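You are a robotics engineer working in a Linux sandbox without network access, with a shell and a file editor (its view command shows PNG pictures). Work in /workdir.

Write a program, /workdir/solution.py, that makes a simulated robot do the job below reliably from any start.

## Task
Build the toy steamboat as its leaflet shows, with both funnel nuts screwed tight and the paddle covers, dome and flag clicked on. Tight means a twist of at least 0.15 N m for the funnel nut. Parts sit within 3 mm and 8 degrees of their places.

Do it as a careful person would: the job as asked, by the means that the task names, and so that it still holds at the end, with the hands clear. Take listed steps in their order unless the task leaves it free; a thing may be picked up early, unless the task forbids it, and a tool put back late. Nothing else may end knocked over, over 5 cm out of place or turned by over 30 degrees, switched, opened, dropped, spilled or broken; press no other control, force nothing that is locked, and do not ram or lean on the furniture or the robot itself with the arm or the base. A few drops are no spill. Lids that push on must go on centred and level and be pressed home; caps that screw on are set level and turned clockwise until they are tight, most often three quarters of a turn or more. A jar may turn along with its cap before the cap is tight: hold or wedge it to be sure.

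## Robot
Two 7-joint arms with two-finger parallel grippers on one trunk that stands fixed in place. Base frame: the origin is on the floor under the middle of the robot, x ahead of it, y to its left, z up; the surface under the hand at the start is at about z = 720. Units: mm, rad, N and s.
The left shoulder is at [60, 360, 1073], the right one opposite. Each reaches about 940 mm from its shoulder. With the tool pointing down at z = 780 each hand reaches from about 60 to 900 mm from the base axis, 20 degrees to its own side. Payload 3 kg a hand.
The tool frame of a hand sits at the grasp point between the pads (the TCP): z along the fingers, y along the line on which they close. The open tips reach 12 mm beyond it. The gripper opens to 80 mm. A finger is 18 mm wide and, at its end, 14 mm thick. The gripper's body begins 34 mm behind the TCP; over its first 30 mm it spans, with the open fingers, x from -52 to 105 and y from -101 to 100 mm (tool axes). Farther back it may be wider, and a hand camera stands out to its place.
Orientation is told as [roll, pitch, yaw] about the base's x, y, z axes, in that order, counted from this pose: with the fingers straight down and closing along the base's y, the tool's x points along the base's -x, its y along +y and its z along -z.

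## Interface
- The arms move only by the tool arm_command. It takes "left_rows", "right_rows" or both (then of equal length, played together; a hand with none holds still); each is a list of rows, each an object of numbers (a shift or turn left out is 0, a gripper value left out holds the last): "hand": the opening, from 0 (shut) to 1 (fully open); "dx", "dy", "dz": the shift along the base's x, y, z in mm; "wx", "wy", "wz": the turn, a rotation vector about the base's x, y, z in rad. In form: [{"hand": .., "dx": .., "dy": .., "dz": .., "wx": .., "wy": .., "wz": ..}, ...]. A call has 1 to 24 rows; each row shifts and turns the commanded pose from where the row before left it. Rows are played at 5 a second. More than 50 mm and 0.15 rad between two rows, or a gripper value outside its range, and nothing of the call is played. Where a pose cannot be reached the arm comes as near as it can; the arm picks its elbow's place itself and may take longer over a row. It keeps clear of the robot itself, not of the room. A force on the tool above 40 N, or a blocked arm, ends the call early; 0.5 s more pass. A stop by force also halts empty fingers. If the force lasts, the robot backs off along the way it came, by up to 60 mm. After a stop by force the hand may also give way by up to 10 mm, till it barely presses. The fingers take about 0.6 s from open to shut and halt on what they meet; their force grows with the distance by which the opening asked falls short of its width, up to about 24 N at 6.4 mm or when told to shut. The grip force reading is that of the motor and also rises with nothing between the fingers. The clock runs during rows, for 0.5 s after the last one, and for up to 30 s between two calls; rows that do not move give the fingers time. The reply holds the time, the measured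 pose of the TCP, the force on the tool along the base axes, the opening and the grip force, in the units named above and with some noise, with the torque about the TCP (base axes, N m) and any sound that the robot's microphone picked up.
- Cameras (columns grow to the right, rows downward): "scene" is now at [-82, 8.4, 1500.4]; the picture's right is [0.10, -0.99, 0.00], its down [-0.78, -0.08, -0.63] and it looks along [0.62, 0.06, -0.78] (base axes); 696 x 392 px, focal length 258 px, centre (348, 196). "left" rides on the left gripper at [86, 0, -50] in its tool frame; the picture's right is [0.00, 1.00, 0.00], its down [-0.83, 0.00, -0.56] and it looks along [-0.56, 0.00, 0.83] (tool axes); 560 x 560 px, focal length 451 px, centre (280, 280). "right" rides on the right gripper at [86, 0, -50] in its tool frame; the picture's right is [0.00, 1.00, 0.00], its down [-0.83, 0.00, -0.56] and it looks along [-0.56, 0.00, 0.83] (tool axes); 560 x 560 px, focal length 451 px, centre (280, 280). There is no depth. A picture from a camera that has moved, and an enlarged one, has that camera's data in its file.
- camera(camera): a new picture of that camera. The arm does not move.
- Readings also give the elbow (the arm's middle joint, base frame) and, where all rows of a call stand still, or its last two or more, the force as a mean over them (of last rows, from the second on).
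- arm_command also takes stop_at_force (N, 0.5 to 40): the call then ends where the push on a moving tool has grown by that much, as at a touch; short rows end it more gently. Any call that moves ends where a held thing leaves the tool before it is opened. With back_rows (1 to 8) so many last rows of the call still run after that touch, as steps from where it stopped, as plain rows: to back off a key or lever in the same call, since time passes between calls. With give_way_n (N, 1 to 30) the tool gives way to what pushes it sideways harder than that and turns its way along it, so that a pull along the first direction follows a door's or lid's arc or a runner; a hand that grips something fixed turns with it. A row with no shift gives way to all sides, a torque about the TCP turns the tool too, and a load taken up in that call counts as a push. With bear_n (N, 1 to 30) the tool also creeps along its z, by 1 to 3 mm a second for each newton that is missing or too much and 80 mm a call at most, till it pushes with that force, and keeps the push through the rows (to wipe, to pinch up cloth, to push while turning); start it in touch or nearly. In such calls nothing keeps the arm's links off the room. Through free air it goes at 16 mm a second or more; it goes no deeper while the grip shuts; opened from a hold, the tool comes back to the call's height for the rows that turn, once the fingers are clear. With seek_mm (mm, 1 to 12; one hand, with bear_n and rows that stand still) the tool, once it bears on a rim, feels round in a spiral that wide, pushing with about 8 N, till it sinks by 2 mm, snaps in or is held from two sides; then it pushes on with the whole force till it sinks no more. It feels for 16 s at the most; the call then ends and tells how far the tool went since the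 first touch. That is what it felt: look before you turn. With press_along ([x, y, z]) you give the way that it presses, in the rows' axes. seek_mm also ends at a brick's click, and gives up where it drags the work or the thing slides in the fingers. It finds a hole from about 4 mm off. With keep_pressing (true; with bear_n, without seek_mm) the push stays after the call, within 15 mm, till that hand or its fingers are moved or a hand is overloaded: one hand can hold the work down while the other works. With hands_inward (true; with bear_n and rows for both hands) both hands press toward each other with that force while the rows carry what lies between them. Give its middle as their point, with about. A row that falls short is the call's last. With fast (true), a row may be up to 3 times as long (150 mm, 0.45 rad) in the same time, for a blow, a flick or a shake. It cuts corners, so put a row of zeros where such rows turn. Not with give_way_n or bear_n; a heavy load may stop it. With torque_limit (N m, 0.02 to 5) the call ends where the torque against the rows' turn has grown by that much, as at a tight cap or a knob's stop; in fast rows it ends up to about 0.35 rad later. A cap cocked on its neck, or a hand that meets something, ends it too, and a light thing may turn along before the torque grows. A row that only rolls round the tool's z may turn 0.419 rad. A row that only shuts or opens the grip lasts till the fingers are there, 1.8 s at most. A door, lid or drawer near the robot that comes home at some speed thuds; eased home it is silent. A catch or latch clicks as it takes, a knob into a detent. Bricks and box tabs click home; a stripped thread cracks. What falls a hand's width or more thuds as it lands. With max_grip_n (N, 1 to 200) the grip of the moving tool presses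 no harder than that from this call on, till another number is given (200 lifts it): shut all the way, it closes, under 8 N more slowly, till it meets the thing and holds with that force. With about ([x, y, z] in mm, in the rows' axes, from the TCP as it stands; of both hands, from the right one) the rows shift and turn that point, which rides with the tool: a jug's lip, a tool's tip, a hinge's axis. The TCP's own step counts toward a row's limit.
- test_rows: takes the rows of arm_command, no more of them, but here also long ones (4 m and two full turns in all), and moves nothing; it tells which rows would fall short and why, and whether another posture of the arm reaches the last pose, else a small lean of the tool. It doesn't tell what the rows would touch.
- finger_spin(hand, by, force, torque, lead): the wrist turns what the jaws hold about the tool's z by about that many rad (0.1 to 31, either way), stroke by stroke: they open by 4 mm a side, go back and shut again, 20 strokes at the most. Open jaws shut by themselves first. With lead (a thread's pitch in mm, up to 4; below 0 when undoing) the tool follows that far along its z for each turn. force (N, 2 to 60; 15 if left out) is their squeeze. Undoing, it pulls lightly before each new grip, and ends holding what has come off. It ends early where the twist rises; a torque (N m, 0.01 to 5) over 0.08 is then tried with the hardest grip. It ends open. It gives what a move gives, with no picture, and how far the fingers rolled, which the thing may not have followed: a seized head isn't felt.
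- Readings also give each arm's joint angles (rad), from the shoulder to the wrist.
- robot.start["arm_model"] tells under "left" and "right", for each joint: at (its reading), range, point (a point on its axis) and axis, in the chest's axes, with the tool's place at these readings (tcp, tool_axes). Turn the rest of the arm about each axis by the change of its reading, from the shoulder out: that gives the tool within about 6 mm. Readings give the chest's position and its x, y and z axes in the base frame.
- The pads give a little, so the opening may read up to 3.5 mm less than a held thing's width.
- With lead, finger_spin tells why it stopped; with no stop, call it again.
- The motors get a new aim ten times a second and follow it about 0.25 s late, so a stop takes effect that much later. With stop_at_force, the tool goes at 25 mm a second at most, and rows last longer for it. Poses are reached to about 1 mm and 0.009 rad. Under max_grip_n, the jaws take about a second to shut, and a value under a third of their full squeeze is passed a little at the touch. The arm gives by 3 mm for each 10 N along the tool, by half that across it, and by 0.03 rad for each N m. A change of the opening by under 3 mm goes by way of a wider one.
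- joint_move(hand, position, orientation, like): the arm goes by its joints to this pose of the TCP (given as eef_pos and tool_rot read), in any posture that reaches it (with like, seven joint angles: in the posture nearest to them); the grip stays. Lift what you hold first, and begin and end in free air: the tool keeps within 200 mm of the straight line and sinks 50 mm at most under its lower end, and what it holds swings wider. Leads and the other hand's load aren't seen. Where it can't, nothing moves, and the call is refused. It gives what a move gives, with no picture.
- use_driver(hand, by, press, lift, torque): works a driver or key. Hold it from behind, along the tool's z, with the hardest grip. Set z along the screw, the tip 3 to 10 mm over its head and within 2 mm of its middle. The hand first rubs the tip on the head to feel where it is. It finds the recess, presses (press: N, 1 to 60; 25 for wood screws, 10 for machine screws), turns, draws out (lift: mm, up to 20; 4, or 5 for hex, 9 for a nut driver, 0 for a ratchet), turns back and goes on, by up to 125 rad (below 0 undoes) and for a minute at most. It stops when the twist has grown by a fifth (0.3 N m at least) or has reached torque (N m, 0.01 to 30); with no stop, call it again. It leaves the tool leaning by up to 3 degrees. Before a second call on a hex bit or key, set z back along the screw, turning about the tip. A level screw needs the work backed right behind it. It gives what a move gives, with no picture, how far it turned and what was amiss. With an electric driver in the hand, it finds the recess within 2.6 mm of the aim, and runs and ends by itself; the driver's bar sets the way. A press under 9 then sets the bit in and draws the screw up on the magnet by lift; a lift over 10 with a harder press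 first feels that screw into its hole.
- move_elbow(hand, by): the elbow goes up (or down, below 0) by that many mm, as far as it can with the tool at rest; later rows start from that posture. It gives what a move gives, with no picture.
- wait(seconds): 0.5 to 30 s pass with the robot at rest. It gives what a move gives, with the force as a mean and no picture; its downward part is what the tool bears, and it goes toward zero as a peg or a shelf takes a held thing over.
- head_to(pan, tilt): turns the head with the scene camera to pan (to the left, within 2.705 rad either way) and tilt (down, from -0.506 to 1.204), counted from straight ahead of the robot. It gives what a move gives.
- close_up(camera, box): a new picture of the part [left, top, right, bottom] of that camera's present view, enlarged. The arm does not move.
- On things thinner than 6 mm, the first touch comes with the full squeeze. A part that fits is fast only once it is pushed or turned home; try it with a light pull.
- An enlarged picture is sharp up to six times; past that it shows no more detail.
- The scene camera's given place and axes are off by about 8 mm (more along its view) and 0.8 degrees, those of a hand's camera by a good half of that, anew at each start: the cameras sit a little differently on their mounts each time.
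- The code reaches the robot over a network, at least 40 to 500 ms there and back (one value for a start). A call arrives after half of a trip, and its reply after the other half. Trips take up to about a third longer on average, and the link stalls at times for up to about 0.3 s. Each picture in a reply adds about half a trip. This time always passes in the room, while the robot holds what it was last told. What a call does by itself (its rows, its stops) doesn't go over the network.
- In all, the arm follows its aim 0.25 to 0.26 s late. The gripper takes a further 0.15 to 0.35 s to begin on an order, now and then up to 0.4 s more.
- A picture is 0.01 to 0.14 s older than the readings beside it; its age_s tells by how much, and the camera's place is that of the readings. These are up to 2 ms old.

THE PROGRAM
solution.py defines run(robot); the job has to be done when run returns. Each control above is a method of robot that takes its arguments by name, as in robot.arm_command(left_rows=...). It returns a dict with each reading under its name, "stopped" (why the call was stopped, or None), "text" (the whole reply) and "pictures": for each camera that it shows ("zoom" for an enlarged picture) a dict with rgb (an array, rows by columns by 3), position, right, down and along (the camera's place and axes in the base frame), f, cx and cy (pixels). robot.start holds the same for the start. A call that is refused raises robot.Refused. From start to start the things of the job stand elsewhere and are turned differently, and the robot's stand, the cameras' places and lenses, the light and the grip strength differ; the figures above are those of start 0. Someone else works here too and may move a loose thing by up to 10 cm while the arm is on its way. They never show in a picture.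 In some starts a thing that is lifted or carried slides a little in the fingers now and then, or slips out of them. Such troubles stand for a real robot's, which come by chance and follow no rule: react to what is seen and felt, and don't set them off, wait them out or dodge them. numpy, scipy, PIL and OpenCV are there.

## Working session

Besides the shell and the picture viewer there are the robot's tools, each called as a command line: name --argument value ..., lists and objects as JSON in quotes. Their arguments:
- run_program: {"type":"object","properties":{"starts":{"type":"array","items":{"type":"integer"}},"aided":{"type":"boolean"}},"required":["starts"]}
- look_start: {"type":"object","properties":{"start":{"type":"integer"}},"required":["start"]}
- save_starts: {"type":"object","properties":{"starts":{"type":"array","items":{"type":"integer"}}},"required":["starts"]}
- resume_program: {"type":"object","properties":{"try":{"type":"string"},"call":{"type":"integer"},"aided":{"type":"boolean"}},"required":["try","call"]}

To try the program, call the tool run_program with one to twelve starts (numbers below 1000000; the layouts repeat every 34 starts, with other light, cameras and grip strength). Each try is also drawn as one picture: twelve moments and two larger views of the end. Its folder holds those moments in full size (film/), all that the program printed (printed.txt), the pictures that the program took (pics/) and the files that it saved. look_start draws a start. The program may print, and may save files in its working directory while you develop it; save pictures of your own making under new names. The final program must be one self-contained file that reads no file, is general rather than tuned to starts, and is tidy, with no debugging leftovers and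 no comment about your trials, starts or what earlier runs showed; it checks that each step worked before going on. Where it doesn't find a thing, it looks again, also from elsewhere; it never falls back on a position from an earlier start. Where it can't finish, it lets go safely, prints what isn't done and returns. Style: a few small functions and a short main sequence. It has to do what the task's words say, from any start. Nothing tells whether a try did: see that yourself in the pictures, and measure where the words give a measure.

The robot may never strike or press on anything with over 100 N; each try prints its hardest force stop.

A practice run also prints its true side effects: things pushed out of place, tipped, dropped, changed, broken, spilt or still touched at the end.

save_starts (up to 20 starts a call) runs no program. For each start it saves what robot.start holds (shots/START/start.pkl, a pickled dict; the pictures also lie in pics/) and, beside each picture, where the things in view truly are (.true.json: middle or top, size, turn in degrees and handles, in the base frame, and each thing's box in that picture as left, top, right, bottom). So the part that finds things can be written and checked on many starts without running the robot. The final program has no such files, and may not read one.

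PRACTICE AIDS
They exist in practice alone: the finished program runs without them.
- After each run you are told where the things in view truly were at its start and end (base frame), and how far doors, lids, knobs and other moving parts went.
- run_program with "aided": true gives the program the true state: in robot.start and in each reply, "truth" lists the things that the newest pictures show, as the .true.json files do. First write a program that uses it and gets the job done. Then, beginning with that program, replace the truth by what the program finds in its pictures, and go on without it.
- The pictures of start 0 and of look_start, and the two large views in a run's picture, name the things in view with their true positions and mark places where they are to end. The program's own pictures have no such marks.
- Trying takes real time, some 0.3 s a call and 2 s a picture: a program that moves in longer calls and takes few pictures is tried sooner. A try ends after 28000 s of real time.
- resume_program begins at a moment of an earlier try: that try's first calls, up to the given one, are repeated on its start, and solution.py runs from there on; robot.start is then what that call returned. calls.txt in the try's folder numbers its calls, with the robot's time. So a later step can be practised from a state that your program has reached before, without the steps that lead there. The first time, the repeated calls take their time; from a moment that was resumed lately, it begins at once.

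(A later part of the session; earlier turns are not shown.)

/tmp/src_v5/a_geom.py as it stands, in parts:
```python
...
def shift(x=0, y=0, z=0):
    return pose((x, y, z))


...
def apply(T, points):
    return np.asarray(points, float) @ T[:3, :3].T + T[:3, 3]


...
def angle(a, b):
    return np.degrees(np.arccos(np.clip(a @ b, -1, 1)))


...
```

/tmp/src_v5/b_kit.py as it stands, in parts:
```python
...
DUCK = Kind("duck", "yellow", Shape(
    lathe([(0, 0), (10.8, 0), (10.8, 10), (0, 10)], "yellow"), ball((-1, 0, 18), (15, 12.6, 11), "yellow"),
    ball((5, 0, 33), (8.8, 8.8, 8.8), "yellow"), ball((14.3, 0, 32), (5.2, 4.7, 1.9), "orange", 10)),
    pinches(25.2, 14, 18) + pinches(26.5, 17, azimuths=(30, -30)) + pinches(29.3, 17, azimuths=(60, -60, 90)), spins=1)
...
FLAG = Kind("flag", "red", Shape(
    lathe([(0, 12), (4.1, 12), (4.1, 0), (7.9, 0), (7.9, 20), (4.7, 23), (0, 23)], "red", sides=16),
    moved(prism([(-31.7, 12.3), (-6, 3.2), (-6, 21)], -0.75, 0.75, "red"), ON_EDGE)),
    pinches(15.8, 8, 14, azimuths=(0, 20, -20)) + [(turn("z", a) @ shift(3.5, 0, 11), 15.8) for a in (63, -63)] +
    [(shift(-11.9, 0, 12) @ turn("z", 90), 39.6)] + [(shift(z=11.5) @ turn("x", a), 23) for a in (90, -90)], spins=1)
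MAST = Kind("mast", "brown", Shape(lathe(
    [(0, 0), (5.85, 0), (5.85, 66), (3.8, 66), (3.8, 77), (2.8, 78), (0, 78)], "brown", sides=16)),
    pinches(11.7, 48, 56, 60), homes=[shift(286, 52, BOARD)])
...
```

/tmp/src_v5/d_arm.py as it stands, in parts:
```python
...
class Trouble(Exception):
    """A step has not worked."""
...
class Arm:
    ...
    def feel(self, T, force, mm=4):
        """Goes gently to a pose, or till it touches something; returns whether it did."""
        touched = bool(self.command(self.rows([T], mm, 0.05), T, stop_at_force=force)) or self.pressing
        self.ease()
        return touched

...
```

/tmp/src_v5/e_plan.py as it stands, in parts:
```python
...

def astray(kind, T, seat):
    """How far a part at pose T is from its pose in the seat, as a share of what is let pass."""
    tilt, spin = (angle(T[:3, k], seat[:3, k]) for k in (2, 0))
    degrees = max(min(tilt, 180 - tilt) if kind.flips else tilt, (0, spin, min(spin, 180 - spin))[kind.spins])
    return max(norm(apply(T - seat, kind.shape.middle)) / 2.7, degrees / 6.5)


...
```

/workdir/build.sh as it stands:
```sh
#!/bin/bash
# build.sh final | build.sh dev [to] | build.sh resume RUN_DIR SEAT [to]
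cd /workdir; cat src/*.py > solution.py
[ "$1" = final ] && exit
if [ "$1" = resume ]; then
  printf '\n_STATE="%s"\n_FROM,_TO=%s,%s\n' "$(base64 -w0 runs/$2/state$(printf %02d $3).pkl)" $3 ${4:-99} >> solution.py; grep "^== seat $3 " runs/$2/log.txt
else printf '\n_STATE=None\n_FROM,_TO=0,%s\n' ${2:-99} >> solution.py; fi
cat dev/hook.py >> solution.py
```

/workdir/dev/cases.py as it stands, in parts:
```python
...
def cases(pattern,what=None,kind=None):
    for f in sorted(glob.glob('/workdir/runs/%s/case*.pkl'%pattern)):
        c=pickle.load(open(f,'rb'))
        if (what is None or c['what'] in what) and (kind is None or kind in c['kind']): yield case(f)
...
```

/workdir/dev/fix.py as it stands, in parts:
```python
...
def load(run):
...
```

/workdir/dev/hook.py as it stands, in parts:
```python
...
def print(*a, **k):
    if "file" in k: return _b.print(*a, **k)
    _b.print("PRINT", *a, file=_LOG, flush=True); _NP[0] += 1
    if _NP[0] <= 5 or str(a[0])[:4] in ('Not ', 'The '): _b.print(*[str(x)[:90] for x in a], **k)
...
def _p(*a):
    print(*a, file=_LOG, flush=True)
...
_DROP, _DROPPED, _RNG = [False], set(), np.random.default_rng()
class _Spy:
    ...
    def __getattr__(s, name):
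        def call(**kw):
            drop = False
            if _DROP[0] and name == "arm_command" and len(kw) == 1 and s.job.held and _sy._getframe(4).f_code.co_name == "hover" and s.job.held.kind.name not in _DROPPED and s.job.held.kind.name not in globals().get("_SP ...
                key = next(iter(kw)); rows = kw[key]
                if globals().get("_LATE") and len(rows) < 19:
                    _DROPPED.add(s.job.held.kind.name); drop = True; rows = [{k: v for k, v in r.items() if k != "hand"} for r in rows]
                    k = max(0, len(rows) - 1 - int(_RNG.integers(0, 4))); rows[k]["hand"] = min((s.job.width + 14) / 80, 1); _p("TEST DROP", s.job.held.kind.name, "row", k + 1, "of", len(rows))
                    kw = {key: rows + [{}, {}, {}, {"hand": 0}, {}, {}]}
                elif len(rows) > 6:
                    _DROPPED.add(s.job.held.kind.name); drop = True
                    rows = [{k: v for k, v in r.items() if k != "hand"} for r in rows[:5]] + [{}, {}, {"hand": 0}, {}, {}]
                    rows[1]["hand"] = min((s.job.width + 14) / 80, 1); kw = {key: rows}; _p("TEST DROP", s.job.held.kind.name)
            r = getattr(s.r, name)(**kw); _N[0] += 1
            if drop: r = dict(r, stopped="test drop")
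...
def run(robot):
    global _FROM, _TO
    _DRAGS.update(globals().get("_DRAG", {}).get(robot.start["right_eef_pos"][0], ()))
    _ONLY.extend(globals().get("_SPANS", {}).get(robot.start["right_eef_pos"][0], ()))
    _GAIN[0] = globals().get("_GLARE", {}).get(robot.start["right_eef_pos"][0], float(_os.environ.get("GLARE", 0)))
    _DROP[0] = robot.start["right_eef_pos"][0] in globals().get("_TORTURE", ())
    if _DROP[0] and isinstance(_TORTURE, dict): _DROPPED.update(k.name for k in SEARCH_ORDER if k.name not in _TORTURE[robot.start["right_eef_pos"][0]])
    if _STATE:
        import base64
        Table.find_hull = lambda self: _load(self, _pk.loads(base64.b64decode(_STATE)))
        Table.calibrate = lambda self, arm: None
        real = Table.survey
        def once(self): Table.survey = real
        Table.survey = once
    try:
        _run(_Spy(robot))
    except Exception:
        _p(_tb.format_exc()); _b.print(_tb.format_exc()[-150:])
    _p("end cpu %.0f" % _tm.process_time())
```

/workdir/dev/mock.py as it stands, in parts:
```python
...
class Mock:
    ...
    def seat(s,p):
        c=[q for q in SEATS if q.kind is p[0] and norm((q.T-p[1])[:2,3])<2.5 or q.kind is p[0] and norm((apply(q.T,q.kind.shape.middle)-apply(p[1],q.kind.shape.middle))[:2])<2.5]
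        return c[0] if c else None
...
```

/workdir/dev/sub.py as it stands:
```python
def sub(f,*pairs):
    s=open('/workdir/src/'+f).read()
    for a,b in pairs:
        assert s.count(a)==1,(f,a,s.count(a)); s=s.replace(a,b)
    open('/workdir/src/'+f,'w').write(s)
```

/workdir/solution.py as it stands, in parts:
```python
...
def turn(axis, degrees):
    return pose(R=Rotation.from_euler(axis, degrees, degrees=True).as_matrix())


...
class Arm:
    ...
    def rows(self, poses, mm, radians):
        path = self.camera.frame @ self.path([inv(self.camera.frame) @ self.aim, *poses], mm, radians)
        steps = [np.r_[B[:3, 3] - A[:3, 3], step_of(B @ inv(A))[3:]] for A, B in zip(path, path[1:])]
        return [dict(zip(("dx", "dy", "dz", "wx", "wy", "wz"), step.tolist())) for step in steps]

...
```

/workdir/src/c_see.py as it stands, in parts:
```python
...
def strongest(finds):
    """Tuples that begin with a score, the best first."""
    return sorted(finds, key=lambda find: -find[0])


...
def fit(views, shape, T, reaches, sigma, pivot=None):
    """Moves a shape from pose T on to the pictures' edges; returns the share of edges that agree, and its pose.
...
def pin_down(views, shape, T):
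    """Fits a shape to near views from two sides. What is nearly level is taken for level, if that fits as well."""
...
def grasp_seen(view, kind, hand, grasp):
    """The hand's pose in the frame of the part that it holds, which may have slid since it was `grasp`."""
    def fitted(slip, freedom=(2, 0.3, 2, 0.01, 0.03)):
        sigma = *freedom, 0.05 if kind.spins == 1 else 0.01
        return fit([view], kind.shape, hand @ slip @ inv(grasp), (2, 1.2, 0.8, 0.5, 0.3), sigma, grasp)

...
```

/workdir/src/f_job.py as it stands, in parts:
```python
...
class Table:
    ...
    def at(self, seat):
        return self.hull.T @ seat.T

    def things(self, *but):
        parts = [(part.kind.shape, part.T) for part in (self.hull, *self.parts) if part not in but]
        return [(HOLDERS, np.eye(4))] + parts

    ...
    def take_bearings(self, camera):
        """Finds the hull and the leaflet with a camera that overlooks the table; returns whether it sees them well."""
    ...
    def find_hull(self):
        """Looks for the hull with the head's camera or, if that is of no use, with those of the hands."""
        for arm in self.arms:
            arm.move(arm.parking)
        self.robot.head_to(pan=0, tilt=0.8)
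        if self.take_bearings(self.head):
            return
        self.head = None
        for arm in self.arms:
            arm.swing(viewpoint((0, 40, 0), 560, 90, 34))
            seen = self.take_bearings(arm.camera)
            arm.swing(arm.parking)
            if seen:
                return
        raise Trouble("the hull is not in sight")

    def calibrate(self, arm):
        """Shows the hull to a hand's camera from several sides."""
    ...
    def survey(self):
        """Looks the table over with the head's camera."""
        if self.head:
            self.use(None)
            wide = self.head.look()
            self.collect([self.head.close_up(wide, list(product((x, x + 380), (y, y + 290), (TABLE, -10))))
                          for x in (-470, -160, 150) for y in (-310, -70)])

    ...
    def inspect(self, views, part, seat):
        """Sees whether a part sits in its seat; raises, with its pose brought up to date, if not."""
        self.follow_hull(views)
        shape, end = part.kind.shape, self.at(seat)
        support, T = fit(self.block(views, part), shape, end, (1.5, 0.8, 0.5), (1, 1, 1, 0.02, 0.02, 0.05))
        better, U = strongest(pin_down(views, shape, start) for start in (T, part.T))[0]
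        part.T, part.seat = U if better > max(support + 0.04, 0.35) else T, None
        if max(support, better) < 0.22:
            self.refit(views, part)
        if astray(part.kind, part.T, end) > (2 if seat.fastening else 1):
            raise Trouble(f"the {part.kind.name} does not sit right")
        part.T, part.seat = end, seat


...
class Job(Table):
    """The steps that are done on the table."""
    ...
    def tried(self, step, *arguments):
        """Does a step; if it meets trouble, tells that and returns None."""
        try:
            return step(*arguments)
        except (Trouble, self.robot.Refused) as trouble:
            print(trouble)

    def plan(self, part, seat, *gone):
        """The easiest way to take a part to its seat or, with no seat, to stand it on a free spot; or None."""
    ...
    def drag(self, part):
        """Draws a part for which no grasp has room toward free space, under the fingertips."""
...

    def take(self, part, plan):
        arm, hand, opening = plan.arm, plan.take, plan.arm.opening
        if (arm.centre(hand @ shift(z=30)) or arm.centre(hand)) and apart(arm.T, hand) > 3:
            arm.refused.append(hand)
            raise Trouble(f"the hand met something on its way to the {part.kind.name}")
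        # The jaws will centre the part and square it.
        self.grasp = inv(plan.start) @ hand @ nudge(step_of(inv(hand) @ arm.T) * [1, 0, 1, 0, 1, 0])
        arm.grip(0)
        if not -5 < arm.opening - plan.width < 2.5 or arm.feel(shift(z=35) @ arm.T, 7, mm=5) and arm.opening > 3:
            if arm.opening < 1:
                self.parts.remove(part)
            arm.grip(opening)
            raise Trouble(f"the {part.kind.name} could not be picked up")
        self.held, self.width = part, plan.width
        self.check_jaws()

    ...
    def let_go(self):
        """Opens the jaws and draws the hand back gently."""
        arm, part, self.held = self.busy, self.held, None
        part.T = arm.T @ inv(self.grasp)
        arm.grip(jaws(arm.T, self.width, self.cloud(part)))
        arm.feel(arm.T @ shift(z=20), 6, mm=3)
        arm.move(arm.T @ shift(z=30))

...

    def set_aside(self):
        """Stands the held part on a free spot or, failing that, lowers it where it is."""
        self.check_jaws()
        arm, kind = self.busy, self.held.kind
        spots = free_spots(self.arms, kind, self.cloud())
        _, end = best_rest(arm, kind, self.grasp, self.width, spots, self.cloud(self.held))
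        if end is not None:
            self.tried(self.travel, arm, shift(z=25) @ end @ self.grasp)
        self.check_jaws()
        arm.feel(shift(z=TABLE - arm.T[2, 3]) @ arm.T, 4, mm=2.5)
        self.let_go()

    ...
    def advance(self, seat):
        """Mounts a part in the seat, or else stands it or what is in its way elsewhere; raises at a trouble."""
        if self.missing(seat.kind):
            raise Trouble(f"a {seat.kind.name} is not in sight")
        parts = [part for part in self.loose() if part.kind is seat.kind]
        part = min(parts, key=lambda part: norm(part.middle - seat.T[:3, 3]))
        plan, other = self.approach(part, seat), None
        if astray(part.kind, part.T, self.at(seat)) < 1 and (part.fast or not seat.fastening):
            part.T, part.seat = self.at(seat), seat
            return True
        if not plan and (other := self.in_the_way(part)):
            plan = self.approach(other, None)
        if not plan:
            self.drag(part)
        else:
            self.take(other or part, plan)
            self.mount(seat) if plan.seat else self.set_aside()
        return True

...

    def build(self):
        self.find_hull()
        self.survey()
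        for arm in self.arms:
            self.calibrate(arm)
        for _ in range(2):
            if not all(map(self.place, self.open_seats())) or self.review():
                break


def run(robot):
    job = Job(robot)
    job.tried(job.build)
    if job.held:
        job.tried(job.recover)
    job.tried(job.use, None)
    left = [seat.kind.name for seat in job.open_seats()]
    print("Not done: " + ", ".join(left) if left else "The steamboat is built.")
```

View /workdir/m.png

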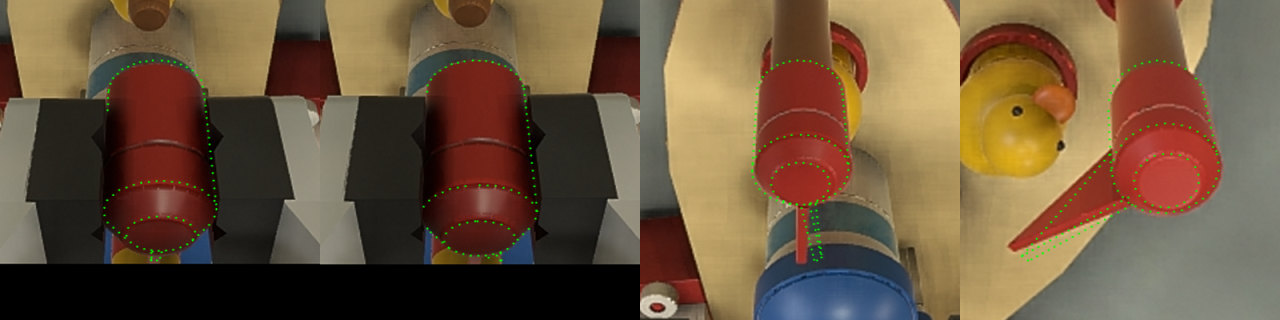

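```bash
cd /workdir; export OMP_NUM_THREADS=1; python - <<'E'
exec(open('dev/sub.py').read())
sub('c_see.py',("0.05 if kind.spins == 1 else 0.01","0.05 if kind is DUCK else 0.01"))
E
cat > /tmp/v3.py <<'E'
exec(open('/workdir/dev/cases.py').read())
def yaw(T): return np.degrees(np.arctan2(T[1, 0] - T[0, 1], T[0, 0] + T[1, 1]))
o=[]
for c in cases('02[0-3]_*',['grasp'],'flag'):
    g=grasp_seen(c['views'][0],FLAG,c['hand'],c['grasp']); a,b=yaw(inv(c['out'])@c['grasp']),yaw(inv(g)@c['grasp'])
    if max(abs(a),abs(b))>1.5: o.append('%s:%d %.0f>%.0f'%(c['run'][1:3]+c['run'][8:],c['n'],a,b))
print(o)
R={}
for c in cases('02[1-3]_*',['inspect']):
    k=c['kind']; views=c['views']; end=c['end']
    support, T = fit(views, k.shape, end, (1.5, 0.8, 0.5), (1, 1, 1, 0.02, 0.02, 0.05))
    better, U = strongest(pin_down(views, k.shape, start) for start in (T, c['T']))[0]
    T = U if better > max(support + 0.04, 0.35) else T
    tilt,spin=(angle(T[:3,i],end[:3,i]) for i in (2,0))
    R.setdefault(k.name,[]).append((norm(apply(T-end,k.shape.middle)),min(tilt,180-tilt),(0,spin,min(spin,180-spin))[k.spins]))
for k,v in R.items(): v=np.sort(np.array(v),0); print(k,len(v),'pos',v[-3:,0],'tilt',v[-3:,1],'spin',v[-3:,2])
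E
python /tmp/v3.py
```

```text
['21t13:49 3>-0', '21t19:54 -3>0', '22t15:49 2>0', '22t16:76 3>2', '22t16:85 -2>-2', '22t16:90 -2>-2', '22t16:95 -7>-0', '22t16:106 -4>-3', '22t16:111 -3>-3', '22t16:120 -2>-0', '22t16:123 -4>-3', '22t16:128 -3>-2', '22t17:48 5>1', '23t2:78 7>0']
ballast 15 pos [0.92 0.96 1.06] tilt [0.6  0.7  0.92] spin [0. 0. 0.]
paddle wheel 33 pos [1.18 1.48 1.48] tilt [0.81 0.93 0.93] spin [0. 0. 0.]
paddle cover 34 pos [1.21 1.21 1.24] tilt [0.49 0.5  0.75] spin [0.56 0.61 0.67]
cabin 16 pos [1.18 1.19 1.19] tilt [0.28 0.32 0.34] spin [0.35 0.37 0.49]
roof 16 pos [1.29 1.31 1.5 ] tilt [0.3  0.31 0.42] spin [0.29 0.31 0.66]
funnel 33 pos [1.81 1.91 1.98] tilt [0.42 0.43 0.56] spin [0. 0. 0.]
funnel nut 34 pos [1.37 1.47 1.49] tilt [0.72 0.85 0.9 ] spin [0. 0. 0.]
wheelhouse 16 pos [0.88 0.89 0.96] tilt [0.53 0.54 0.71] spin [0. 0. 0.]
duck 32 pos [1.57 1.61 1.72] tilt [0.54 0.62 0.68] spin [1.13 1.45 1.49]
mast 16 pos [0.97 1.11 1.43] tilt [0.11 0.17 0.17] spin [0. 0. 0.]
dome 32 pos [1.04 1.09 1.29] tilt [1.32 1.38 2.37] spin [0. 0. 0.]
flag 30 pos [1.26 1.3  1.37] tilt [0.58 0.58 0.68] spin [3.31 5.84 6.79]
orange lifebuoy 15 pos [0.94 1.19 1.21] tilt [0.68 0.75 1.05] spin [0. 0. 0.]
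white lifebuoy 17 pos [1.24 1.36 1.51] tilt [0.96 0.96 1.19] spin [0. 0. 0.]
purple lifebuoy 32 pos [1.72 1.82 1.87] tilt [0.92 1.34 1.36] spin [0. 0. 0.]
```

```bash
cd /workdir; export OMP_NUM_THREADS=1; python - <<'E'
exec(open('dev/sub.py').read())
sub('e_plan.py',('''def astray(kind, T, seat):
    """How far a part at pose T is from its pose in the seat, as a share of what is let pass."""
    tilt, spin = (angle(T[:3, k], seat[:3, k]) for k in (2, 0))
    degrees = max(min(tilt, 180 - tilt) if kind.flips else tilt, (0, spin, min(spin, 180 - spin))[kind.spins])
    return max(norm(apply(T - seat, kind.shape.middle)) / 2.7, degrees / 6.5)
''','''def astray(kind, T, seat, slack=1):
    """How far a part at pose T is from its pose in the seat, as a share of what is let pass."""
    tilt, spin = (angle(T[:3, k], seat[:3, k]) for k in (2, 0))
    tilt, spin = min(tilt, 180 - tilt) if kind.flips else tilt, (0, spin, min(spin, 180 - spin))[kind.spins]
    return max(norm(apply(T - seat, kind.shape.middle)) / 2.7 / slack, tilt / 6.5 / slack, spin / 4.5)
'''))
sub('f_job.py',('''    def things(self, *but):
''','''    def sits(self, part, seat):
        """Whether a part is in a seat, and fast there if it should be. A fast part has little play to doubt."""
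        return part.fast == bool(seat.fastening) and astray(part.kind, part.T, self.at(seat), 1 + part.fast) < 1

    def things(self, *but):
'''),('''        if astray(part.kind, part.T, end) > (2 if seat.fastening else 1):
            raise Trouble(f"the {part.kind.name} does not sit right")
''','''        if not self.sits(part, seat):
            raise Trouble(f"the {part.kind.name} does not sit right")
'''),('''    def take(self, part, plan):
''','''    def take(self, part, plan, lift=35):
'''),('''        if not -5 < arm.opening - plan.width < 2.5 or arm.feel(shift(z=35) @ arm.T, 7, mm=5) and arm.opening > 3:''','''        if not -5 < arm.opening - plan.width < 2.5 or arm.feel(shift(z=lift) @ arm.T, 7, mm=5) and arm.opening > 3:'''),
('''    def set_aside(self):
''','''    def turn_straight(self, part, plan):
        """Turns a part that is fast on its mate, but points the wrong way, where it sits."""
        self.take(part, plan, lift=0)
        plan.arm.feel(plan.put, 8)
        self.let_go()

    def set_aside(self):
'''),('''        if astray(part.kind, part.T, self.at(seat)) < 1 and (part.fast or not seat.fastening):
''','''        if self.sits(part, seat):
'''),('''            self.drag(part)
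        else:
''','''            self.drag(part)
        elif part.fast and norm((plan.take - plan.put)[:3, 3]) < 5:
            self.turn_straight(part, plan)
        else:
'''),('''    def build(self):
        self.find_hull()
        self.survey()
        for arm in self.arms:
            self.calibrate(arm)
        for _ in range(2):
''','''    def set_up(self):
        self.find_hull()
        self.survey()
        for arm in self.arms:
            self.calibrate(arm)
        return True

    def build(self):
        for _ in range(2):
'''),('''    job.tried(job.build)
''','''    if any(job.tried(job.set_up) for _ in range(2)):
        job.tried(job.build)
'''),("        if self.take_bearings(self.head):","        if self.head and self.take_bearings(self.head):"))
E
grep -n "def apart" -A4 src/a_geom.py; cat dev/mock.py | head -90
```

```text
46:def apart(A, B):
47-    """The distance of two poses, a degree counting as a mm."""
48-    return norm(step_of(inv(A) @ B) * [1, 1, 1, 57, 57, 57])
49-
50-
"""Offline smoke test: python dev/mock.py [seed] [first last] ; runs solution.py (dev build) on a crude kinematic world in /tmp/mock."""
import os,sys,pickle,time,glob
os.environ['OMP_NUM_THREADS']='1'
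seed=int(sys.argv[1]) if len(sys.argv)>1 else 0
os.makedirs('/tmp/mock%d'%seed,exist_ok=True); os.chdir('/tmp/mock%d'%seed); [os.remove(f) for f in glob.glob('*')]
exec(open('/workdir/solution.py').read())
if len(sys.argv)>3: _FROM,_TO=int(sys.argv[2]),int(sys.argv[3])
TROUBLE=os.environ.get('TROUBLE','')
rng=np.random.default_rng(seed)
COL=dict(yellow=(225,170,40),orange=(225,110,35),brown=(105,62,36),red=(180,45,45),green=(30,100,50),blue=(60,100,180),teal=(70,135,170),purple=(115,60,150),black=(35,35,35),white=(235,233,228),paper=(220,218,210),steel=(190,190,190),deck=(225,195,145),wood=(180,135,85),grey=(135,135,135),hand=(50,45,45))
F=shift(628,95.5,764.4)@turn('z',-90); CAM=CAMERA_IN_HAND@turn('x',180)@turn('z',-90)
KINDS={k.name:k for k in SEARCH_ORDER}
TAB=Shape(box(-520,560,-290,380,TABLE-5,TABLE,'wood'))
class Mock:
    class Refused(Exception): pass
    def __init__(s):
        s.parts=[[KINDS[n],T] for n,T in pickle.load(open('/workdir/dev/parts0.pkl','rb'))]
        for p in s.parts:
            if p[0] is WHEEL: p[1]=min(WHEEL.homes,key=lambda h:norm((h-p[1])[:3,3]))
            elif p[0] is COVER and p[1][0,3]>-260: p[1]=shift(-190,-20,BOARD)
            elif p[0] is NUT and p[1][2,2]<.95: p[1]=shift(160,-130,BOARD)
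            elif p[0] is BUOYS[1]: p[1]=shift(437,-186,TABLE)
            if 'lie' in TROUBLE and p[0] in (BALLAST,FUNNEL,HOUSE,DUCK,FLAG): p[1]=s.lay(p[0],p[1][:2,3]+[0,30*(p[1][1,3]<-240)])
        s.hand={'left':shift(592,315,981),'right':shift(521,-120,1013)}; s.open={'left':80,'right':80}; s.held={}; s.t=0; s.fast=set()
        st=pickle.load(open('/workdir/shots/0/start.pkl','rb')); s.start=s.reply()
        s.head=pose((-82,0,1500),np.array([[0,-1,0],[-np.sin(.8),0,-np.cos(.8)],[np.cos(.8),0,-np.sin(.8)]]).T)
    def lay(s,k,xy):
        R=turn('zxz',(rng.choice([90,270]) if k.spins else 0,90,rng.uniform(0,360))); c=apply(R,k.shape.corners); m=apply(R,k.shape.middle)
        return shift(xy[0]-m[0],xy[1]-m[1],floor_under(np.array([[*xy,0]]))[0]-c[:,2].min())@R
    def reply(s,stopped=None,text=''):
        r=dict(time_s=s.t,stopped=stopped,text=text,pictures={})
        for h,T in s.hand.items():
            r.update({h+'_eef_pos':list(T[:3,3]),h+'_tool_rot':list(Rotation.from_matrix(T[:3,:3]).as_euler('xyz')),h+'_opening':s.open[h],h+'_force':[0,0,0.],h+'_wrist_torque':[0,0,0.],h+'_joint angles':[0,0,rng.choice([0,1.]),0,0,0,0.]})
        return r
    def head_to(s,pan,tilt): return s.reply()
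    def wait(s,seconds): return s.reply()
    def test_rows(s,**k): return dict(text='',stopped=None,pictures={})
    def seat(s,p):
        c=[q for q in SEATS if q.kind is p[0] and norm((q.T-p[1])[:2,3])<2.5 or q.kind is p[0] and norm((apply(q.T,q.kind.shape.middle)-apply(p[1],q.kind.shape.middle))[:2])<2.5]
        return c[0] if c else None
    def over(s,p):
        q=s.seat(p); c=apply(p[1],p[0].shape.corners)
        if q: return c[:,2].min()-apply(q.T,p[0].shape.corners)[:,2].min()
        return c[:,2].min()-floor_under(c.mean(0)[None])[0] if p[0] is not WHEEL else 9
    def jaws(s,h,o):
        H=inv(F)@s.hand[h]
        if h in s.held:
            if o<s.open[h]+1: return
            p=s.held.pop(h)[0]; p[1]=shift(z=-s.over(p))@p[1]
        if o<s.open[h]:
            for p in s.parts:
                c=apply(inv(H)@p[1],p[0].shape.cloud); c=c[(abs(c[:,0])<9)&(c[:,2]>-12)&(c[:,2]<6)&(abs(c[:,1])<s.open[h]/2+.5)]
                if len(c) and np.ptp(c[:,1])>o:
                    G=shift(y=-(c[:,1].max()+c[:,1].min())/2)@inv(H)@p[1]; s.held[h]=[p,G]; p[1]=H@G; o=np.ptp(c[:,1])-.3; break
        s.open[h]=o
    def arm_command(s,left_rows=None,right_rows=None,**o):
        h='left' if left_rows else 'right'; rows=left_rows or right_rows; assert 0<len(rows)<=24; s.t+=.5; text=''
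        for r in rows:
            d=np.array([r.get(k,0) for k in('dx','dy','dz','wx','wy','wz')]); assert norm(d[:3])<=50 and norm(d[3:])<=.15,r; s.t+=.2
            T=s.hand[h]; s.hand[h]=pose(T[:3,3]+d[:3],nudge(d)[:3,:3]@T[:3,:3])
            if 'hand' in r: assert 0<=r['hand']<=1; s.jaws(h,r['hand']*80)
            if h in s.held:
                p,G=s.held[h]
                if 'slide' in TROUBLE and norm(d[:2])>15 and rng.random()<.06: G=s.held[h][1]=shift(z=-rng.uniform(0,3))@turn('y',rng.normal(0,6))@G; _p('MOCK slide')
                p[1]=inv(F)@s.hand[h]@G
                if 'drop' in TROUBLE and norm(d[:2])>15 and rng.random()<.04 and p[0] not in (WHEEL,COVER,ROOF,CABIN) and p[1][1,3]<-110:
                    s.held.pop(h); s.open[h]=0; p[1]=s.lay(p[0],p[1][:2,3]) if p[0].shape.corners[:,2].max()>20 else shift(*p[1][:2,3],floor_under(p[1][None,:3,3])[0]); _p('MOCK drop'); return s.reply('the held thing left the tool')
                q=s.seat(p); stop=0
                if q and q.fastening=='screw' and id(p) not in s.fast: stop=6
                if d[2]<0 and s.over(p)<stop:
                    s.hand[h]=shift(z=stop-s.over(p))@s.hand[h]; p[1]=inv(F)@s.hand[h]@G
                    return dict(s.reply('force'),**({'heard':'snap'} if q and q.fastening=='click' and o.get('stop_at_force',0)>10 else {}))
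            elif 'move' in TROUBLE and norm(d[:2])>15 and rng.random()<.01:
                p=[p for p in s.parts if not s.seat(p) and not p[0].homes]
                if p: p=p[rng.integers(len(p))]; U=shift(*rng.normal(0,40,2))@p[1]
                if p and U[1,3]>-260 and U[1,3]<-110 and all(norm((U-q[1])[:2,3])>70 for q in s.parts if q is not p): p[1]=U; p[1]=shift(z=-s.over(p))@U; _p('MOCK move',p[0].name)
        return s.reply(text=text)
    def joint_move(s,hand,position,orientation,like):
        s.hand[hand]=pose(position,Rotation.from_euler('xyz',orientation).as_matrix()); s.t+=3
        if hand in s.held: p,G=s.held[hand]; p[1]=inv(F)@s.hand[hand]@G
        return s.reply()
    def finger_spin(s,hand,**o):
        if hand in s.held:
            p=s.held[hand][0]; s.hand[hand]=shift(z=-s.over(p))@s.hand[hand]; s.jaws(hand,s.open[hand]+8)
        return s.reply('the twist at the wrist rose to the torque asked for')
    def render(s,name,box=None):
        T,f,c,size=(s.head,258,np.array([348,196.]),np.array([696,392])) if name=='scene' else (s.hand[name]@CAM,451,np.array([280,280.]),np.array([560,560]))
        if box:
            assert 0<=box[0]<box[2]<=size[0] and 0<=box[1]<box[3]<=size[1]
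            k=700/max(box[2]-box[0],box[3]-box[1]); f*=k; c=(c-box[:2])*k; size=np.round(np.subtract(box[2:],box[:2])*k).astype(int)
```

```bash
cd /workdir; export OMP_NUM_THREADS=1; python - <<'E'
exec(open('dev/sub.py').read())
sub('f_job.py',("elif part.fast and norm((plan.take","elif part.kind is FLAG and part.fast and norm((plan.take"))
s=open('dev/hook.py').read()
s=s.replace('''                if globals().get("_LATE") and len(rows) < 19:
''','''                if globals().get("_LATE") == "any":
                    _DROPPED.add(s.job.held.kind.name); drop = True; n = len(rows); rows = [{k: v for k, v in r.items() if k != "hand"} for r in rows[:18]]
                    k = int(_RNG.integers(0, max(1, len(rows) - 2))); rows[k]["hand"] = min((s.job.width + 14) / 80, 1); _p("TEST DROP", s.job.held.kind.name, "row", k + 1, "of", n)
                    kw = {key: rows[:k + 4] + [{}, {}, {}, {"hand": 0}, {}, {}]}
                elif globals().get("_LATE") and len(rows) < 19:
''').replace('''def run(robot):
    global _FROM, _TO
''','''_lower, _TW = Job.lower, []
def _new_lower(self, seat, end, rise):
    if seat.kind is FLAG and _TW: end = end @ turn("z", _TW.pop()); _p("TEST TWIST")
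    return _lower(self, seat, end, rise)
Job.lower = _new_lower
def run(robot):
    global _FROM, _TO
    _TW.extend(globals().get("_TWIST", {}).get(robot.start["right_eef_pos"][0], ()))
''')
open('dev/hook.py','w').write(s)
import pickle
X={n:pickle.load(open('shots/%d/start.pkl'%n,'rb'))['right_eef_pos'][0] for n in (1,15,69,70,72,75,76,81,87)}; print(X)
open('/tmp/tail.py','w').write(f'''_LATE="any"
_A=["ballast","paddle cover","roof","funnel nut","duck","dome","white lifebuoy"]
_B=["paddle wheel","cabin","funnel","wheelhouse","mast","flag","purple lifebuoy"]
_TORTURE={{{X[69]}:_A,{X[70]}:_B,{X[72]}:_A,{X[81]}:_B,{X[76]}:["paddle wheel","paddle cover","duck","mast","dome","flag"]}}
_TWIST={{{X[75]}:[12],{X[15]}:[-7],521:[12]}}
_GLARE={{{X[87]}:2.6}}
''')
E
./build.sh dev; cat /tmp/tail.py >> solution.py;  (TROUBLE=slide,drop,move,lie timeout 550 python dev/mock.py 6 > /tmp/mock4.out 2>&1 &) ; timeout 550 python dev/mock.py 7 13 16 2>&1 | tail -8; awk '/== seat 15/,/== seat 16/' /tmp/mock7/log.txt | grep -v "^   #" | cut -c1-130; sleep 75; cat /tmp/mock4.out
```

```text
{1: 621.5, 15: 548.2, 69: 560.0, 70: 484.8, 72: 501.2, 75: 588.7, 76: 637.0, 81: 581.0, 87: 408.6}
the flag does not sit right
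the flag could not be picked up
the flag could not be picked up
the flag could not be picked up
the flag could not be picked up
FAILED 15
Not done: ballast, paddle wheel, paddle wheel, paddle cover, paddle cover, cabin, roof, fu
== seat 15 flag after call 105 cpu 17
 plan flag seat  right take [378.6 -228.9 -28.0 | 0.0 0.1 -108] put [173.0 -0.0 82.0 | 0.0 0.0 180] w16 0.1s
 refit flag  [378.4 -229.1 -43.9 | 0.0 -0.0 73] moved 0.3 sup 0.67 sc 0.85 0.92 img 7
 plan flag seat  right take [378.4 -229.1 -27.9 | 0.0 -0.0 -107] put [173.0 -0.0 82.0 | 0.0 0.0 180] w16 0.0s
 in hand flag slip [0.0 0.0 -0.0 | -0.0 0.0 -0] sup 0.70 sc 0.82 img 8
 hull -0.0 -0.1 -0.0 -0.00
TEST TWIST
 hull -0.0 -0.0 -0.0 -0.03
 INSPECT flag BAD [173.0 -0.1 66.1 | -0.0 0.1 12] off [ 0.3 -2.4  0. ] astray 2.66 sup 0.65 sc 0.82 0.87 img 9
PRINT the flag does not sit right
survey 10: flag 161 -2 t0; cabin 30 -133 t0; roof 34 -217 t0; wheelhouse -188 -269 t16; cover -190 -20 t0; cover -330 -123 t0; whe
 plan flag seat  right take [173.0 -0.1 82.1 | -0.0 0.1 -168] put [173.0 -0.1 82.0 | 0.0 -0.0 180] w16 0.0s
 refit flag  [173.0 -0.0 66.0 | 0.0 -0.0 12] moved 0.1 sup 0.64 sc 0.86 0.79 img 11
 plan flag seat  right take [173.0 -0.0 82.0 | 0.0 -0.0 -168] put [173.0 -0.1 82.0 | 0.0 -0.0 180] w16 0.0s
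PRINT the flag could not be picked up
survey 12: flag 161 -2 t0; cabin 30 -133 t0; roof 34 -217 t0; wheelhouse -188 -269 t16; cover -190 -20 t0; cover -330 -123 t0; whe
 plan flag seat  right take [173.0 -0.0 82.0 | 0.0 -0.0 -168] put [173.0 -0.1 82.0 | 0.0 -0.0 180] w16 0.0s
 refit flag  [173.0 -0.0 66.0 | -0.0 -0.0 12] moved 0.0 sup 0.64 sc 0.87 0.82 img 13
 plan flag seat  right take [173.0 -0.0 82.0 | -0.0 -0.0 -168] put [173.0 -0.1 82.0 | 0.0 -0.0 180] w16 0.0s
PRINT the flag could not be picked up
survey 14: flag 161 -2 t0; cabin 30 -133 t0; roof 35 -218 t1; wheelhouse -188 -270 t16; cover -330 -123 t0; cover -189 -19 t0; whe
 plan flag seat  right take [173.0 -0.0 82.0 | -0.0 -0.0 -168] put [173.0 -0.1 82.0 | 0.0 -0.0 180] w16 0.0s
 refit flag  [173.0 -0.0 66.0 | -0.0 -0.0 12] moved 0.0 sup 0.64 sc 0.87 0.82 img 15
 plan flag seat  right take [173.0 -0.0 82.0 | -0.0 -0.0 -168] put [173.0 -0.1 82.0 | 0.0 -0.0 180] w16 0.0s
PRINT the flag could not be picked up
survey 16: flag 161 -2 t0; cabin 30 -133 t0; roof 34 -217 t0; wheelhouse -188 -269 t16; cover -190 -20 t0; cover -330 -123 t0; whe
 plan flag seat  right take [173.0 -0.0 82.0 | -0.0 -0.0 -168] put [173.0 -0.1 82.0 | 0.0 -0.0 180] w16 0.0s
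 refit flag  [173.0 -0.0 66.1 | -0.0 -0.0 12] moved 0.0 sup 0.63 sc 0.83 0.82 img 17
 plan flag seat  right take [173.0 -0.0 82.1 | -0.0 -0.0 -168] put [173.0 -0.1 82.0 | 0.0 -0.0 180] w16 0.0s
PRINT the flag could not be picked up
survey 18: flag 161 -2 t0; cabin 30 -133 t0; roof 34 -217 t0; wheelhouse -188 -269 t16; cover -190 -20 t0; cover -330 -123 t0; whe
 plan flag seat  right take [173.0 -0.0 82.1 | -0.0 -0.0 -168] put [173.0 -0.1 82.0 | 0.0 -0.0 180] w16 0.0s
 refit flag  [173.0 -0.0 66.1 | -0.0 -0.0 12] moved 0.0 sup 0.63 sc 0.83 0.82 img 19
 plan flag seat  right take [173.0 -0.0 82.1 | -0.0 -0.0 -168] put [173.0 -0.1 82.0 | 0.0 -0.0 180] w16 0.0s
PRINT the flag could not be picked up
survey 20: flag 161 -2 t0; cabin 30 -133 t0; roof 35 -218 t1; wheelhouse -188 -270 t16; cover -330 -123 t0; cover -189 -19 t0; whe
 plan flag seat  right take [173.0 -0.0 82.1 | -0.0 -0.0 -168] put [173.0 -0.1 82.0 | 0.0 -0.0 180] w16 0.0s
 refit flag  [173.0 -0.0 66.1 | 0.0 -0.0 12] moved 0.0 sup 0.64 sc 0.87 0.82 img 21
 plan flag seat  right take [173.0 -0.0 82.1 | 0.0 -0.0 -168] put [173.0 -0.1 82.0 | 0.0 -0.0 180] w16 0.0s
PRINT the flag could not be picked up
survey 22: flag 161 -2 t0; cabin 30 -133 t0; roof 34 -217 t0; wheelhouse -188 -269 t16; cover -190 -20 t0; cover -330 -123 t0; whe
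 plan flag seat  right take [173.0 -0.0 82.1 | 0.0 -0.0 -168] put [173.0 -0.1 82.0 | 0.0 -0.0 180] w16 0.0s
 refit flag  [173.0 -0.0 66.1 | -0.0 -0.0 12] moved 0.0 sup 0.63 sc 0.84 0.82 img 23
 plan flag seat  right take [173.0 -0.0 82.1 | -0.0 -0.0 -168] put [173.0 -0.1 82.0 | 0.0 -0.0 180] w16 0.0s
PRINT the flag could not be picked up
survey 24: flag 161 -2 t0; cabin 30 -133 t0; roof 34 -217 t0; wheelhouse -188 -269 t16; cover -190 -20 t0; cover -330 -123 t0; whe
 plan flag seat  right take [173.0 -0.0 82.1 | -0.0 -0.0 -168] put [173.0 -0.1 82.0 | 0.0 -0.0 180] w16 0.0s
 refit flag  [173.0 -0.0 66.1 | -0.0 -0.0 12] moved 0.0 sup 0.64 sc 0.86 0.82 img 25
 plan flag seat  right take [173.0 -0.0 82.1 | -0.0 -0.0 -168] put [173.0 -0.1 82.0 | 0.0 -0.0 180] w16 0.0s
PRINT the flag could not be picked up
survey 26: flag 161 -2 t0; cabin 30 -133 t0; roof 35 -218 t1; wheelhouse -188 -270 t16; cover -330 -123 t0; cover -189 -19 t0; whe
 plan flag seat  right take [173.0 -0.0 82.1 | -0.0 -0.0 -168] put [173.0 -0.1 82.0 | 0.0 -0.0 180] w16 0.0s
 refit flag  [173.0 -0.0 66.0 | -0.0 -0.0 12] moved 0.0 sup 0.64 sc 0.87 0.82 img 27
 plan flag seat  right take [173.0 -0.0 82.0 | -0.0 -0.0 -168] put [173.0 -0.1 82.0 | 0.0 -0.0 180] w16 0.0s
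PRINT the flag could not be picked up
survey 28: flag 161 -2 t0; cabin 30 -133 t0; roof 34 -217 t0; wheelhouse -188 -269 t16; cover -190 -20 t0; cover -330 -123 t0; whe
 plan flag seat  right take [173.0 -0.0 82.0 | -0.0 -0.0 -168] put [173.0 -0.1 82.0 | 0.0 -0.0 180] w16 0.0s
 refit flag  [173.0 -0.0 66.0 | -0.0 -0.0 12] moved 0.0 sup 0.64 sc 0.87 0.82 img 29
 plan flag seat  right take [173.0 -0.0 82.0 | -0.0 -0.0 -168] put [173.0 -0.1 82.0 | 0.0 -0.0 180] w16 0.0s
PRINT the flag could not be picked up
survey 30: flag 161 -2 t0; cabin 30 -133 t0; roof 34 -217 t0; wheelhouse -188 -269 t16; cover -190 -20 t0; cover -330 -123 t0; whe
 plan flag seat  right take [173.0 -0.0 82.0 | -0.0 -0.0 -168] put [173.0 -0.1 82.0 | 0.0 -0.0 180] w16 0.0s
 refit flag  [173.0 -0.0 66.1 | -0.0 -0.0 12] moved 0.0 sup 0.63 sc 0.83 0.82 img 31
 plan flag seat  right take [173.0 -0.0 82.1 | -0.0 -0.0 -168] put [173.0 -0.1 82.0 | 0.0 -0.0 180] w16 0.0s
PRINT the flag could not be picked up
survey 32: flag 161 -2 t0; cabin 30 -133 t0; roof 35 -218 t1; wheelhouse -188 -270 t16; cover -330 -123 t0; cover -189 -19 t0; whe
 plan flag seat  right take [173.0 -0.0 82.1 | -0.0 -0.0 -168] put [173.0 -0.1 82.0 | 0.0 -0.0 180] w16 0.0s
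 refit flag  [173.0 -0.0 66.1 | -0.0 -0.0 12] moved 0.0 sup 0.63 sc 0.84 0.82 img 33
 plan flag seat  right take [173.0 -0.0 82.1 | -0.0 -0.0 -168] put [173.0 -0.1 82.0 | 0.0 -0.0 180] w16 0.0s
PRINT the flag could not be picked up
survey 34: flag 161 -2 t0; cabin 30 -133 t0; roof 34 -217 t0; wheelhouse -188 -269 t16; cover -190 -20 t0; cover -330 -123 t0; whe
 plan flag seat  right take [173.0 -0.0 82.1 | -0.0 -0.0 -168] put [173.0 -0.1 82.0 | 0.0 -0.0 180] w16 0.0s
 refit flag  [173.0 -0.0 66.1 | 0.0 -0.0 12] moved 0.0 sup 0.64 sc 0.87 0.82 img 35
 plan flag seat  right take [173.0 -0.0 82.1 | 0.0 -0.0 -168] put [173.0 -0.1 82.0 | 0.0 -0.0 180] w16 0.0s
PRINT the flag could not be picked up
survey 36: flag 161 -2 t0; cabin 30 -133 t0; roof 34 -217 t0; wheelhouse -188 -269 t16; cover -190 -20 t0; cover -330 -123 t0; whe
FAILED seat 15
PRINT Not done: ballast, paddle wheel, paddle wheel, paddle cover, paddle cover, cabin, roof, funnel, funnel, funnel nut, funnel n
end cpu 118
PRINT mock: 120s real, 553s sim; not seated: ['cabin', 'roof', 'wheelhouse', 'paddle cover', 'paddle cover', 'paddle wheel', 'padd
```

```bash
cd /workdir; export OMP_NUM_THREADS=1; pkill -f dev/mock.py; grep -B4 -m1 "could not be picked" /tmp/mock7/log.txt | cut -c1-110; sed -i 's/^            for p in s.parts:\n                c=apply(inv(H)/X/' dev/mock.py; python - <<'E'
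s=open('/workdir/dev/mock.py').read()
s=s.replace("            for p in s.parts:\n                c=apply(inv(H)","            for p in sorted(s.parts,key=lambda p:p[0] is MAST):\n                c=apply(inv(H)")
open('/workdir/dev/mock.py','w').write(s)
E
```

```text
   #152 148s r 5 [173.0 -0.0 112.0 | 0.0 -0.0 -168] F[0. 0. 0.] o31.8 stop=5  
   #153 150s r 8 [173.0 -0.0 82.0 | 0.0 -0.0 -168] F[0. 0. 0.] o31.8 stop=5 q[0. 0. 0. 0. 0. 0. 0.]  
   #154 151s r 3 [173.0 -0.0 82.0 | 0.0 -0.0 -168] F[0. 0. 0.] o7.3   
   #155 152s r 3 [173.0 -0.0 82.0 | 0.0 -0.0 -168] F[0. 0. 0.] o31.8   
PRINT the flag could not be picked up
```

```bash
cd /workdir; export OMP_NUM_THREADS=1; grep -c "is MAST" dev/mock.py; (TROUBLE=slide,drop,move,lie timeout 550 python dev/mock.py 6 > /tmp/mock4.out 2>&1 &) ; timeout 550 python dev/mock.py 7 13 16 2>&1 | tail -4 | cut -c1-150; awk '/== seat 15/,/== seat 16/' /tmp/mock7/log.txt | grep -v "^   #" | cut -c1-110 | tail -8; sleep 80; cat /tmp/mock4.out
```

```text
1
the flag does not sit right
Not done: ballast, paddle wheel, paddle wheel, paddle cover, paddle cover, cabin, roof, fu
mock: 30s real, 226s sim; not seated: ['cabin', 'roof', 'wheelhouse', 'paddle cover', 'paddle cover', 'paddle wheel', 'paddle wh
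 refit flag  [173.0 -0.1 66.1 | -0.0 -0.0 5] moved 0.0 sup 0.64 sc 0.87 0.70 img 14
 plan flag seat  right take [173.0 -0.1 82.1 | -0.0 -0.0 -175] put [173.0 -0.1 82.0 | 0.0 -0.0 180] w16 0.0s
 plan flag seat  right take [173.0 -0.1 82.1 | 0.0 -0.0 -178] put [173.0 -0.1 82.0 | 0.0 -0.0 180] w16 0.0s
 refit flag  [173.0 -0.1 66.0 | -0.0 -0.0 2] moved 0.0 sup 0.63 sc 0.87 0.71 img 15
 plan flag seat  right take [173.0 -0.1 82.0 | -0.0 -0.0 -178] put [173.0 -0.1 82.0 | 0.0 -0.0 180] w16 0.0s
PRINT Not done: ballast, paddle wheel, paddle wheel, paddle cover, paddle cover, cabin, roof, funnel, funnel, 
end cpu 30
PRINT mock: 30s real, 226s sim; not seated: ['cabin', 'roof', 'wheelhouse', 'paddle cover', 'paddle cover', 'p
```

```bash
sleep 25; cd /workdir; cut -c1-120 /tmp/mock4.out; pgrep -f dev/mock.py; grep -E "^==|PRINT|MOCK" /tmp/mock6/log.txt | tail -5 | cut -c1-120; tail -7 solution.py | cut -c1-150; rm -rf /tmp/src_v6; cp -r src /tmp/src_v6
```

```text
3435
3440
PRINT the funnel is no longer where it was
PRINT the fingers did not meet the funnel
PRINT the fingers did not meet the funnel
PRINT the funnel is no longer where it was
PRINT the fingers did not meet the funnel
    _p("end cpu %.0f" % _tm.process_time())
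_LATE="any"
_A=["ballast","paddle cover","roof","funnel nut","duck","dome","white lifebuoy"]
_B=["paddle wheel","cabin","funnel","wheelhouse","mast","flag","purple lifebuoy"]
_TORTURE={560.0:_A,484.8:_B,501.2:_A,581.0:_B,637.0:["paddle wheel","paddle cover","duck","mast","dome","flag"]}
_TWIST={588.7:[12],548.2:[-7],521:[12]}
_GLARE={408.6:2.6}
```

```bash
cd /workdir; grep -v "^   #" /tmp/mock6/log.txt | awk '/== seat 7/,0' | sed -E 's/^(survey [0-9]+:).*(funnel [^;]*;.*funnel [^;]*;).*MISSING/\1 \2 MISSING/' | cut -c1-130 | head -40
```

```text
== seat 7 funnel after call 295 cpu 45
 plan funnel seat  right take [-62.2 -244.8 -17.8 | 33.9 -36.4 -137] put [-27.7 -5.0 61.4 | 38.6 10.4 105] w24 0.2s
 refit funnel  [-67.4 -249.6 -23.1 | -61.2 66.0 133] moved 0.2 sup 0.73 sc 0.88 0.94 img 26
 plan funnel seat  right take [-62.2 -244.7 -17.9 | 34.0 -36.7 -137] put [-27.7 -5.0 61.4 | 38.6 10.4 105] w24 0.2s
 in hand funnel slip [0.2 -0.0 0.8 | -0.0 0.0 0] sup 0.62 sc 0.81 img 27
 hull 0.0 0.0 -0.0 0.02
 hull -0.0 0.2 -0.0 0.05
 INSPECT funnel OK off [-0.1  0.3  0.3] astray 0.16 sup 0.58 sc 0.90 0.85 img 28
== seat 8 funnel after call 323 cpu 48
 plan funnel seat  left take [-352.5 -230.0 -26.7 | -27.2 41.5 33] put [29.0 -4.9 61.4 | 40.0 -0.0 90] w24 0.2s
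 refit funnel  [-374.2 -244.3 -32.2 | -49.8 75.0 123] moved 0.2 sup 0.75 sc 0.97 0.93 img 29
 plan funnel seat  left take [-352.5 -229.9 -25.9 | -27.6 41.7 34] put [29.0 -5.9 61.4 | 40.0 -0.0 90] w24 0.2s
MOCK drop
PRINT the left arm did not arrive: the held thing left the tool
PRINT the funnel slipped out of the fingers
survey 30: wheelhouse -189 -233 t89; dome 280 -205 t0; funnel -211 -147 t89; duck 289 163 t90; nut 159 -130 t0; nut -90 -150 t0; m
 plan funnel seat  NONE 0.2s
 plan funnel aside  NONE 0.2s
 refit funnel  [-215.2 -163.9 -23.2 | -87.6 20.8 168] moved 0.1 sup 0.75 sc 0.81 0.83 img 31
 plan funnel seat  NONE 0.2s
 plan funnel aside  NONE 0.2s
 plan funnel aside ['wheelhouse', 'funnel nut', 'orange lifebuoy'] NONE 0.1s
PRINT the fingers did not meet the funnel
survey 32: wheelhouse -189 -233 t89; dome 280 -205 t0; funnel -211 -147 t89; duck 289 163 t90; nut 159 -130 t0; nut -90 -150 t0; m
 plan funnel seat  NONE 0.2s
 plan funnel aside  NONE 0.2s
MOCK move funnel
 refit funnel  [-193.3 -148.5 -17.1 | -87.5 20.9 158] moved 27.5 sup 0.74 sc 0.84 0.81 img 33
 plan funnel seat  NONE 0.2s
 plan funnel aside  NONE 0.2s
 plan funnel aside ['funnel nut', 'wheelhouse', 'orange lifebuoy'] NONE 0.2s
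PRINT the fingers did not meet the funnel
survey 34: wheelhouse -188 -233 t90; dome 279 -205 t0; duck 289 163 t91; nut -90 -150 t0; nut 159 -130 t0; mast 286 51 t0; orange 
 plan funnel seat  NONE 0.2s
 plan funnel aside  NONE 0.2s
 refit funnel  [-193.4 -148.5 -17.1 | -87.5 20.9 160] moved 0.1 sup 0.76 sc 0.89 0.82 img 35
 plan funnel seat  NONE 0.2s
 plan funnel aside  NONE 0.2s
 plan funnel aside ['wheelhouse', 'funnel nut', 'orange lifebuoy'] NONE 0.2s
PRINT the fingers did not meet the funnel
```

```bash
pkill -f dev/mock.py
```

```text
(no output)
```

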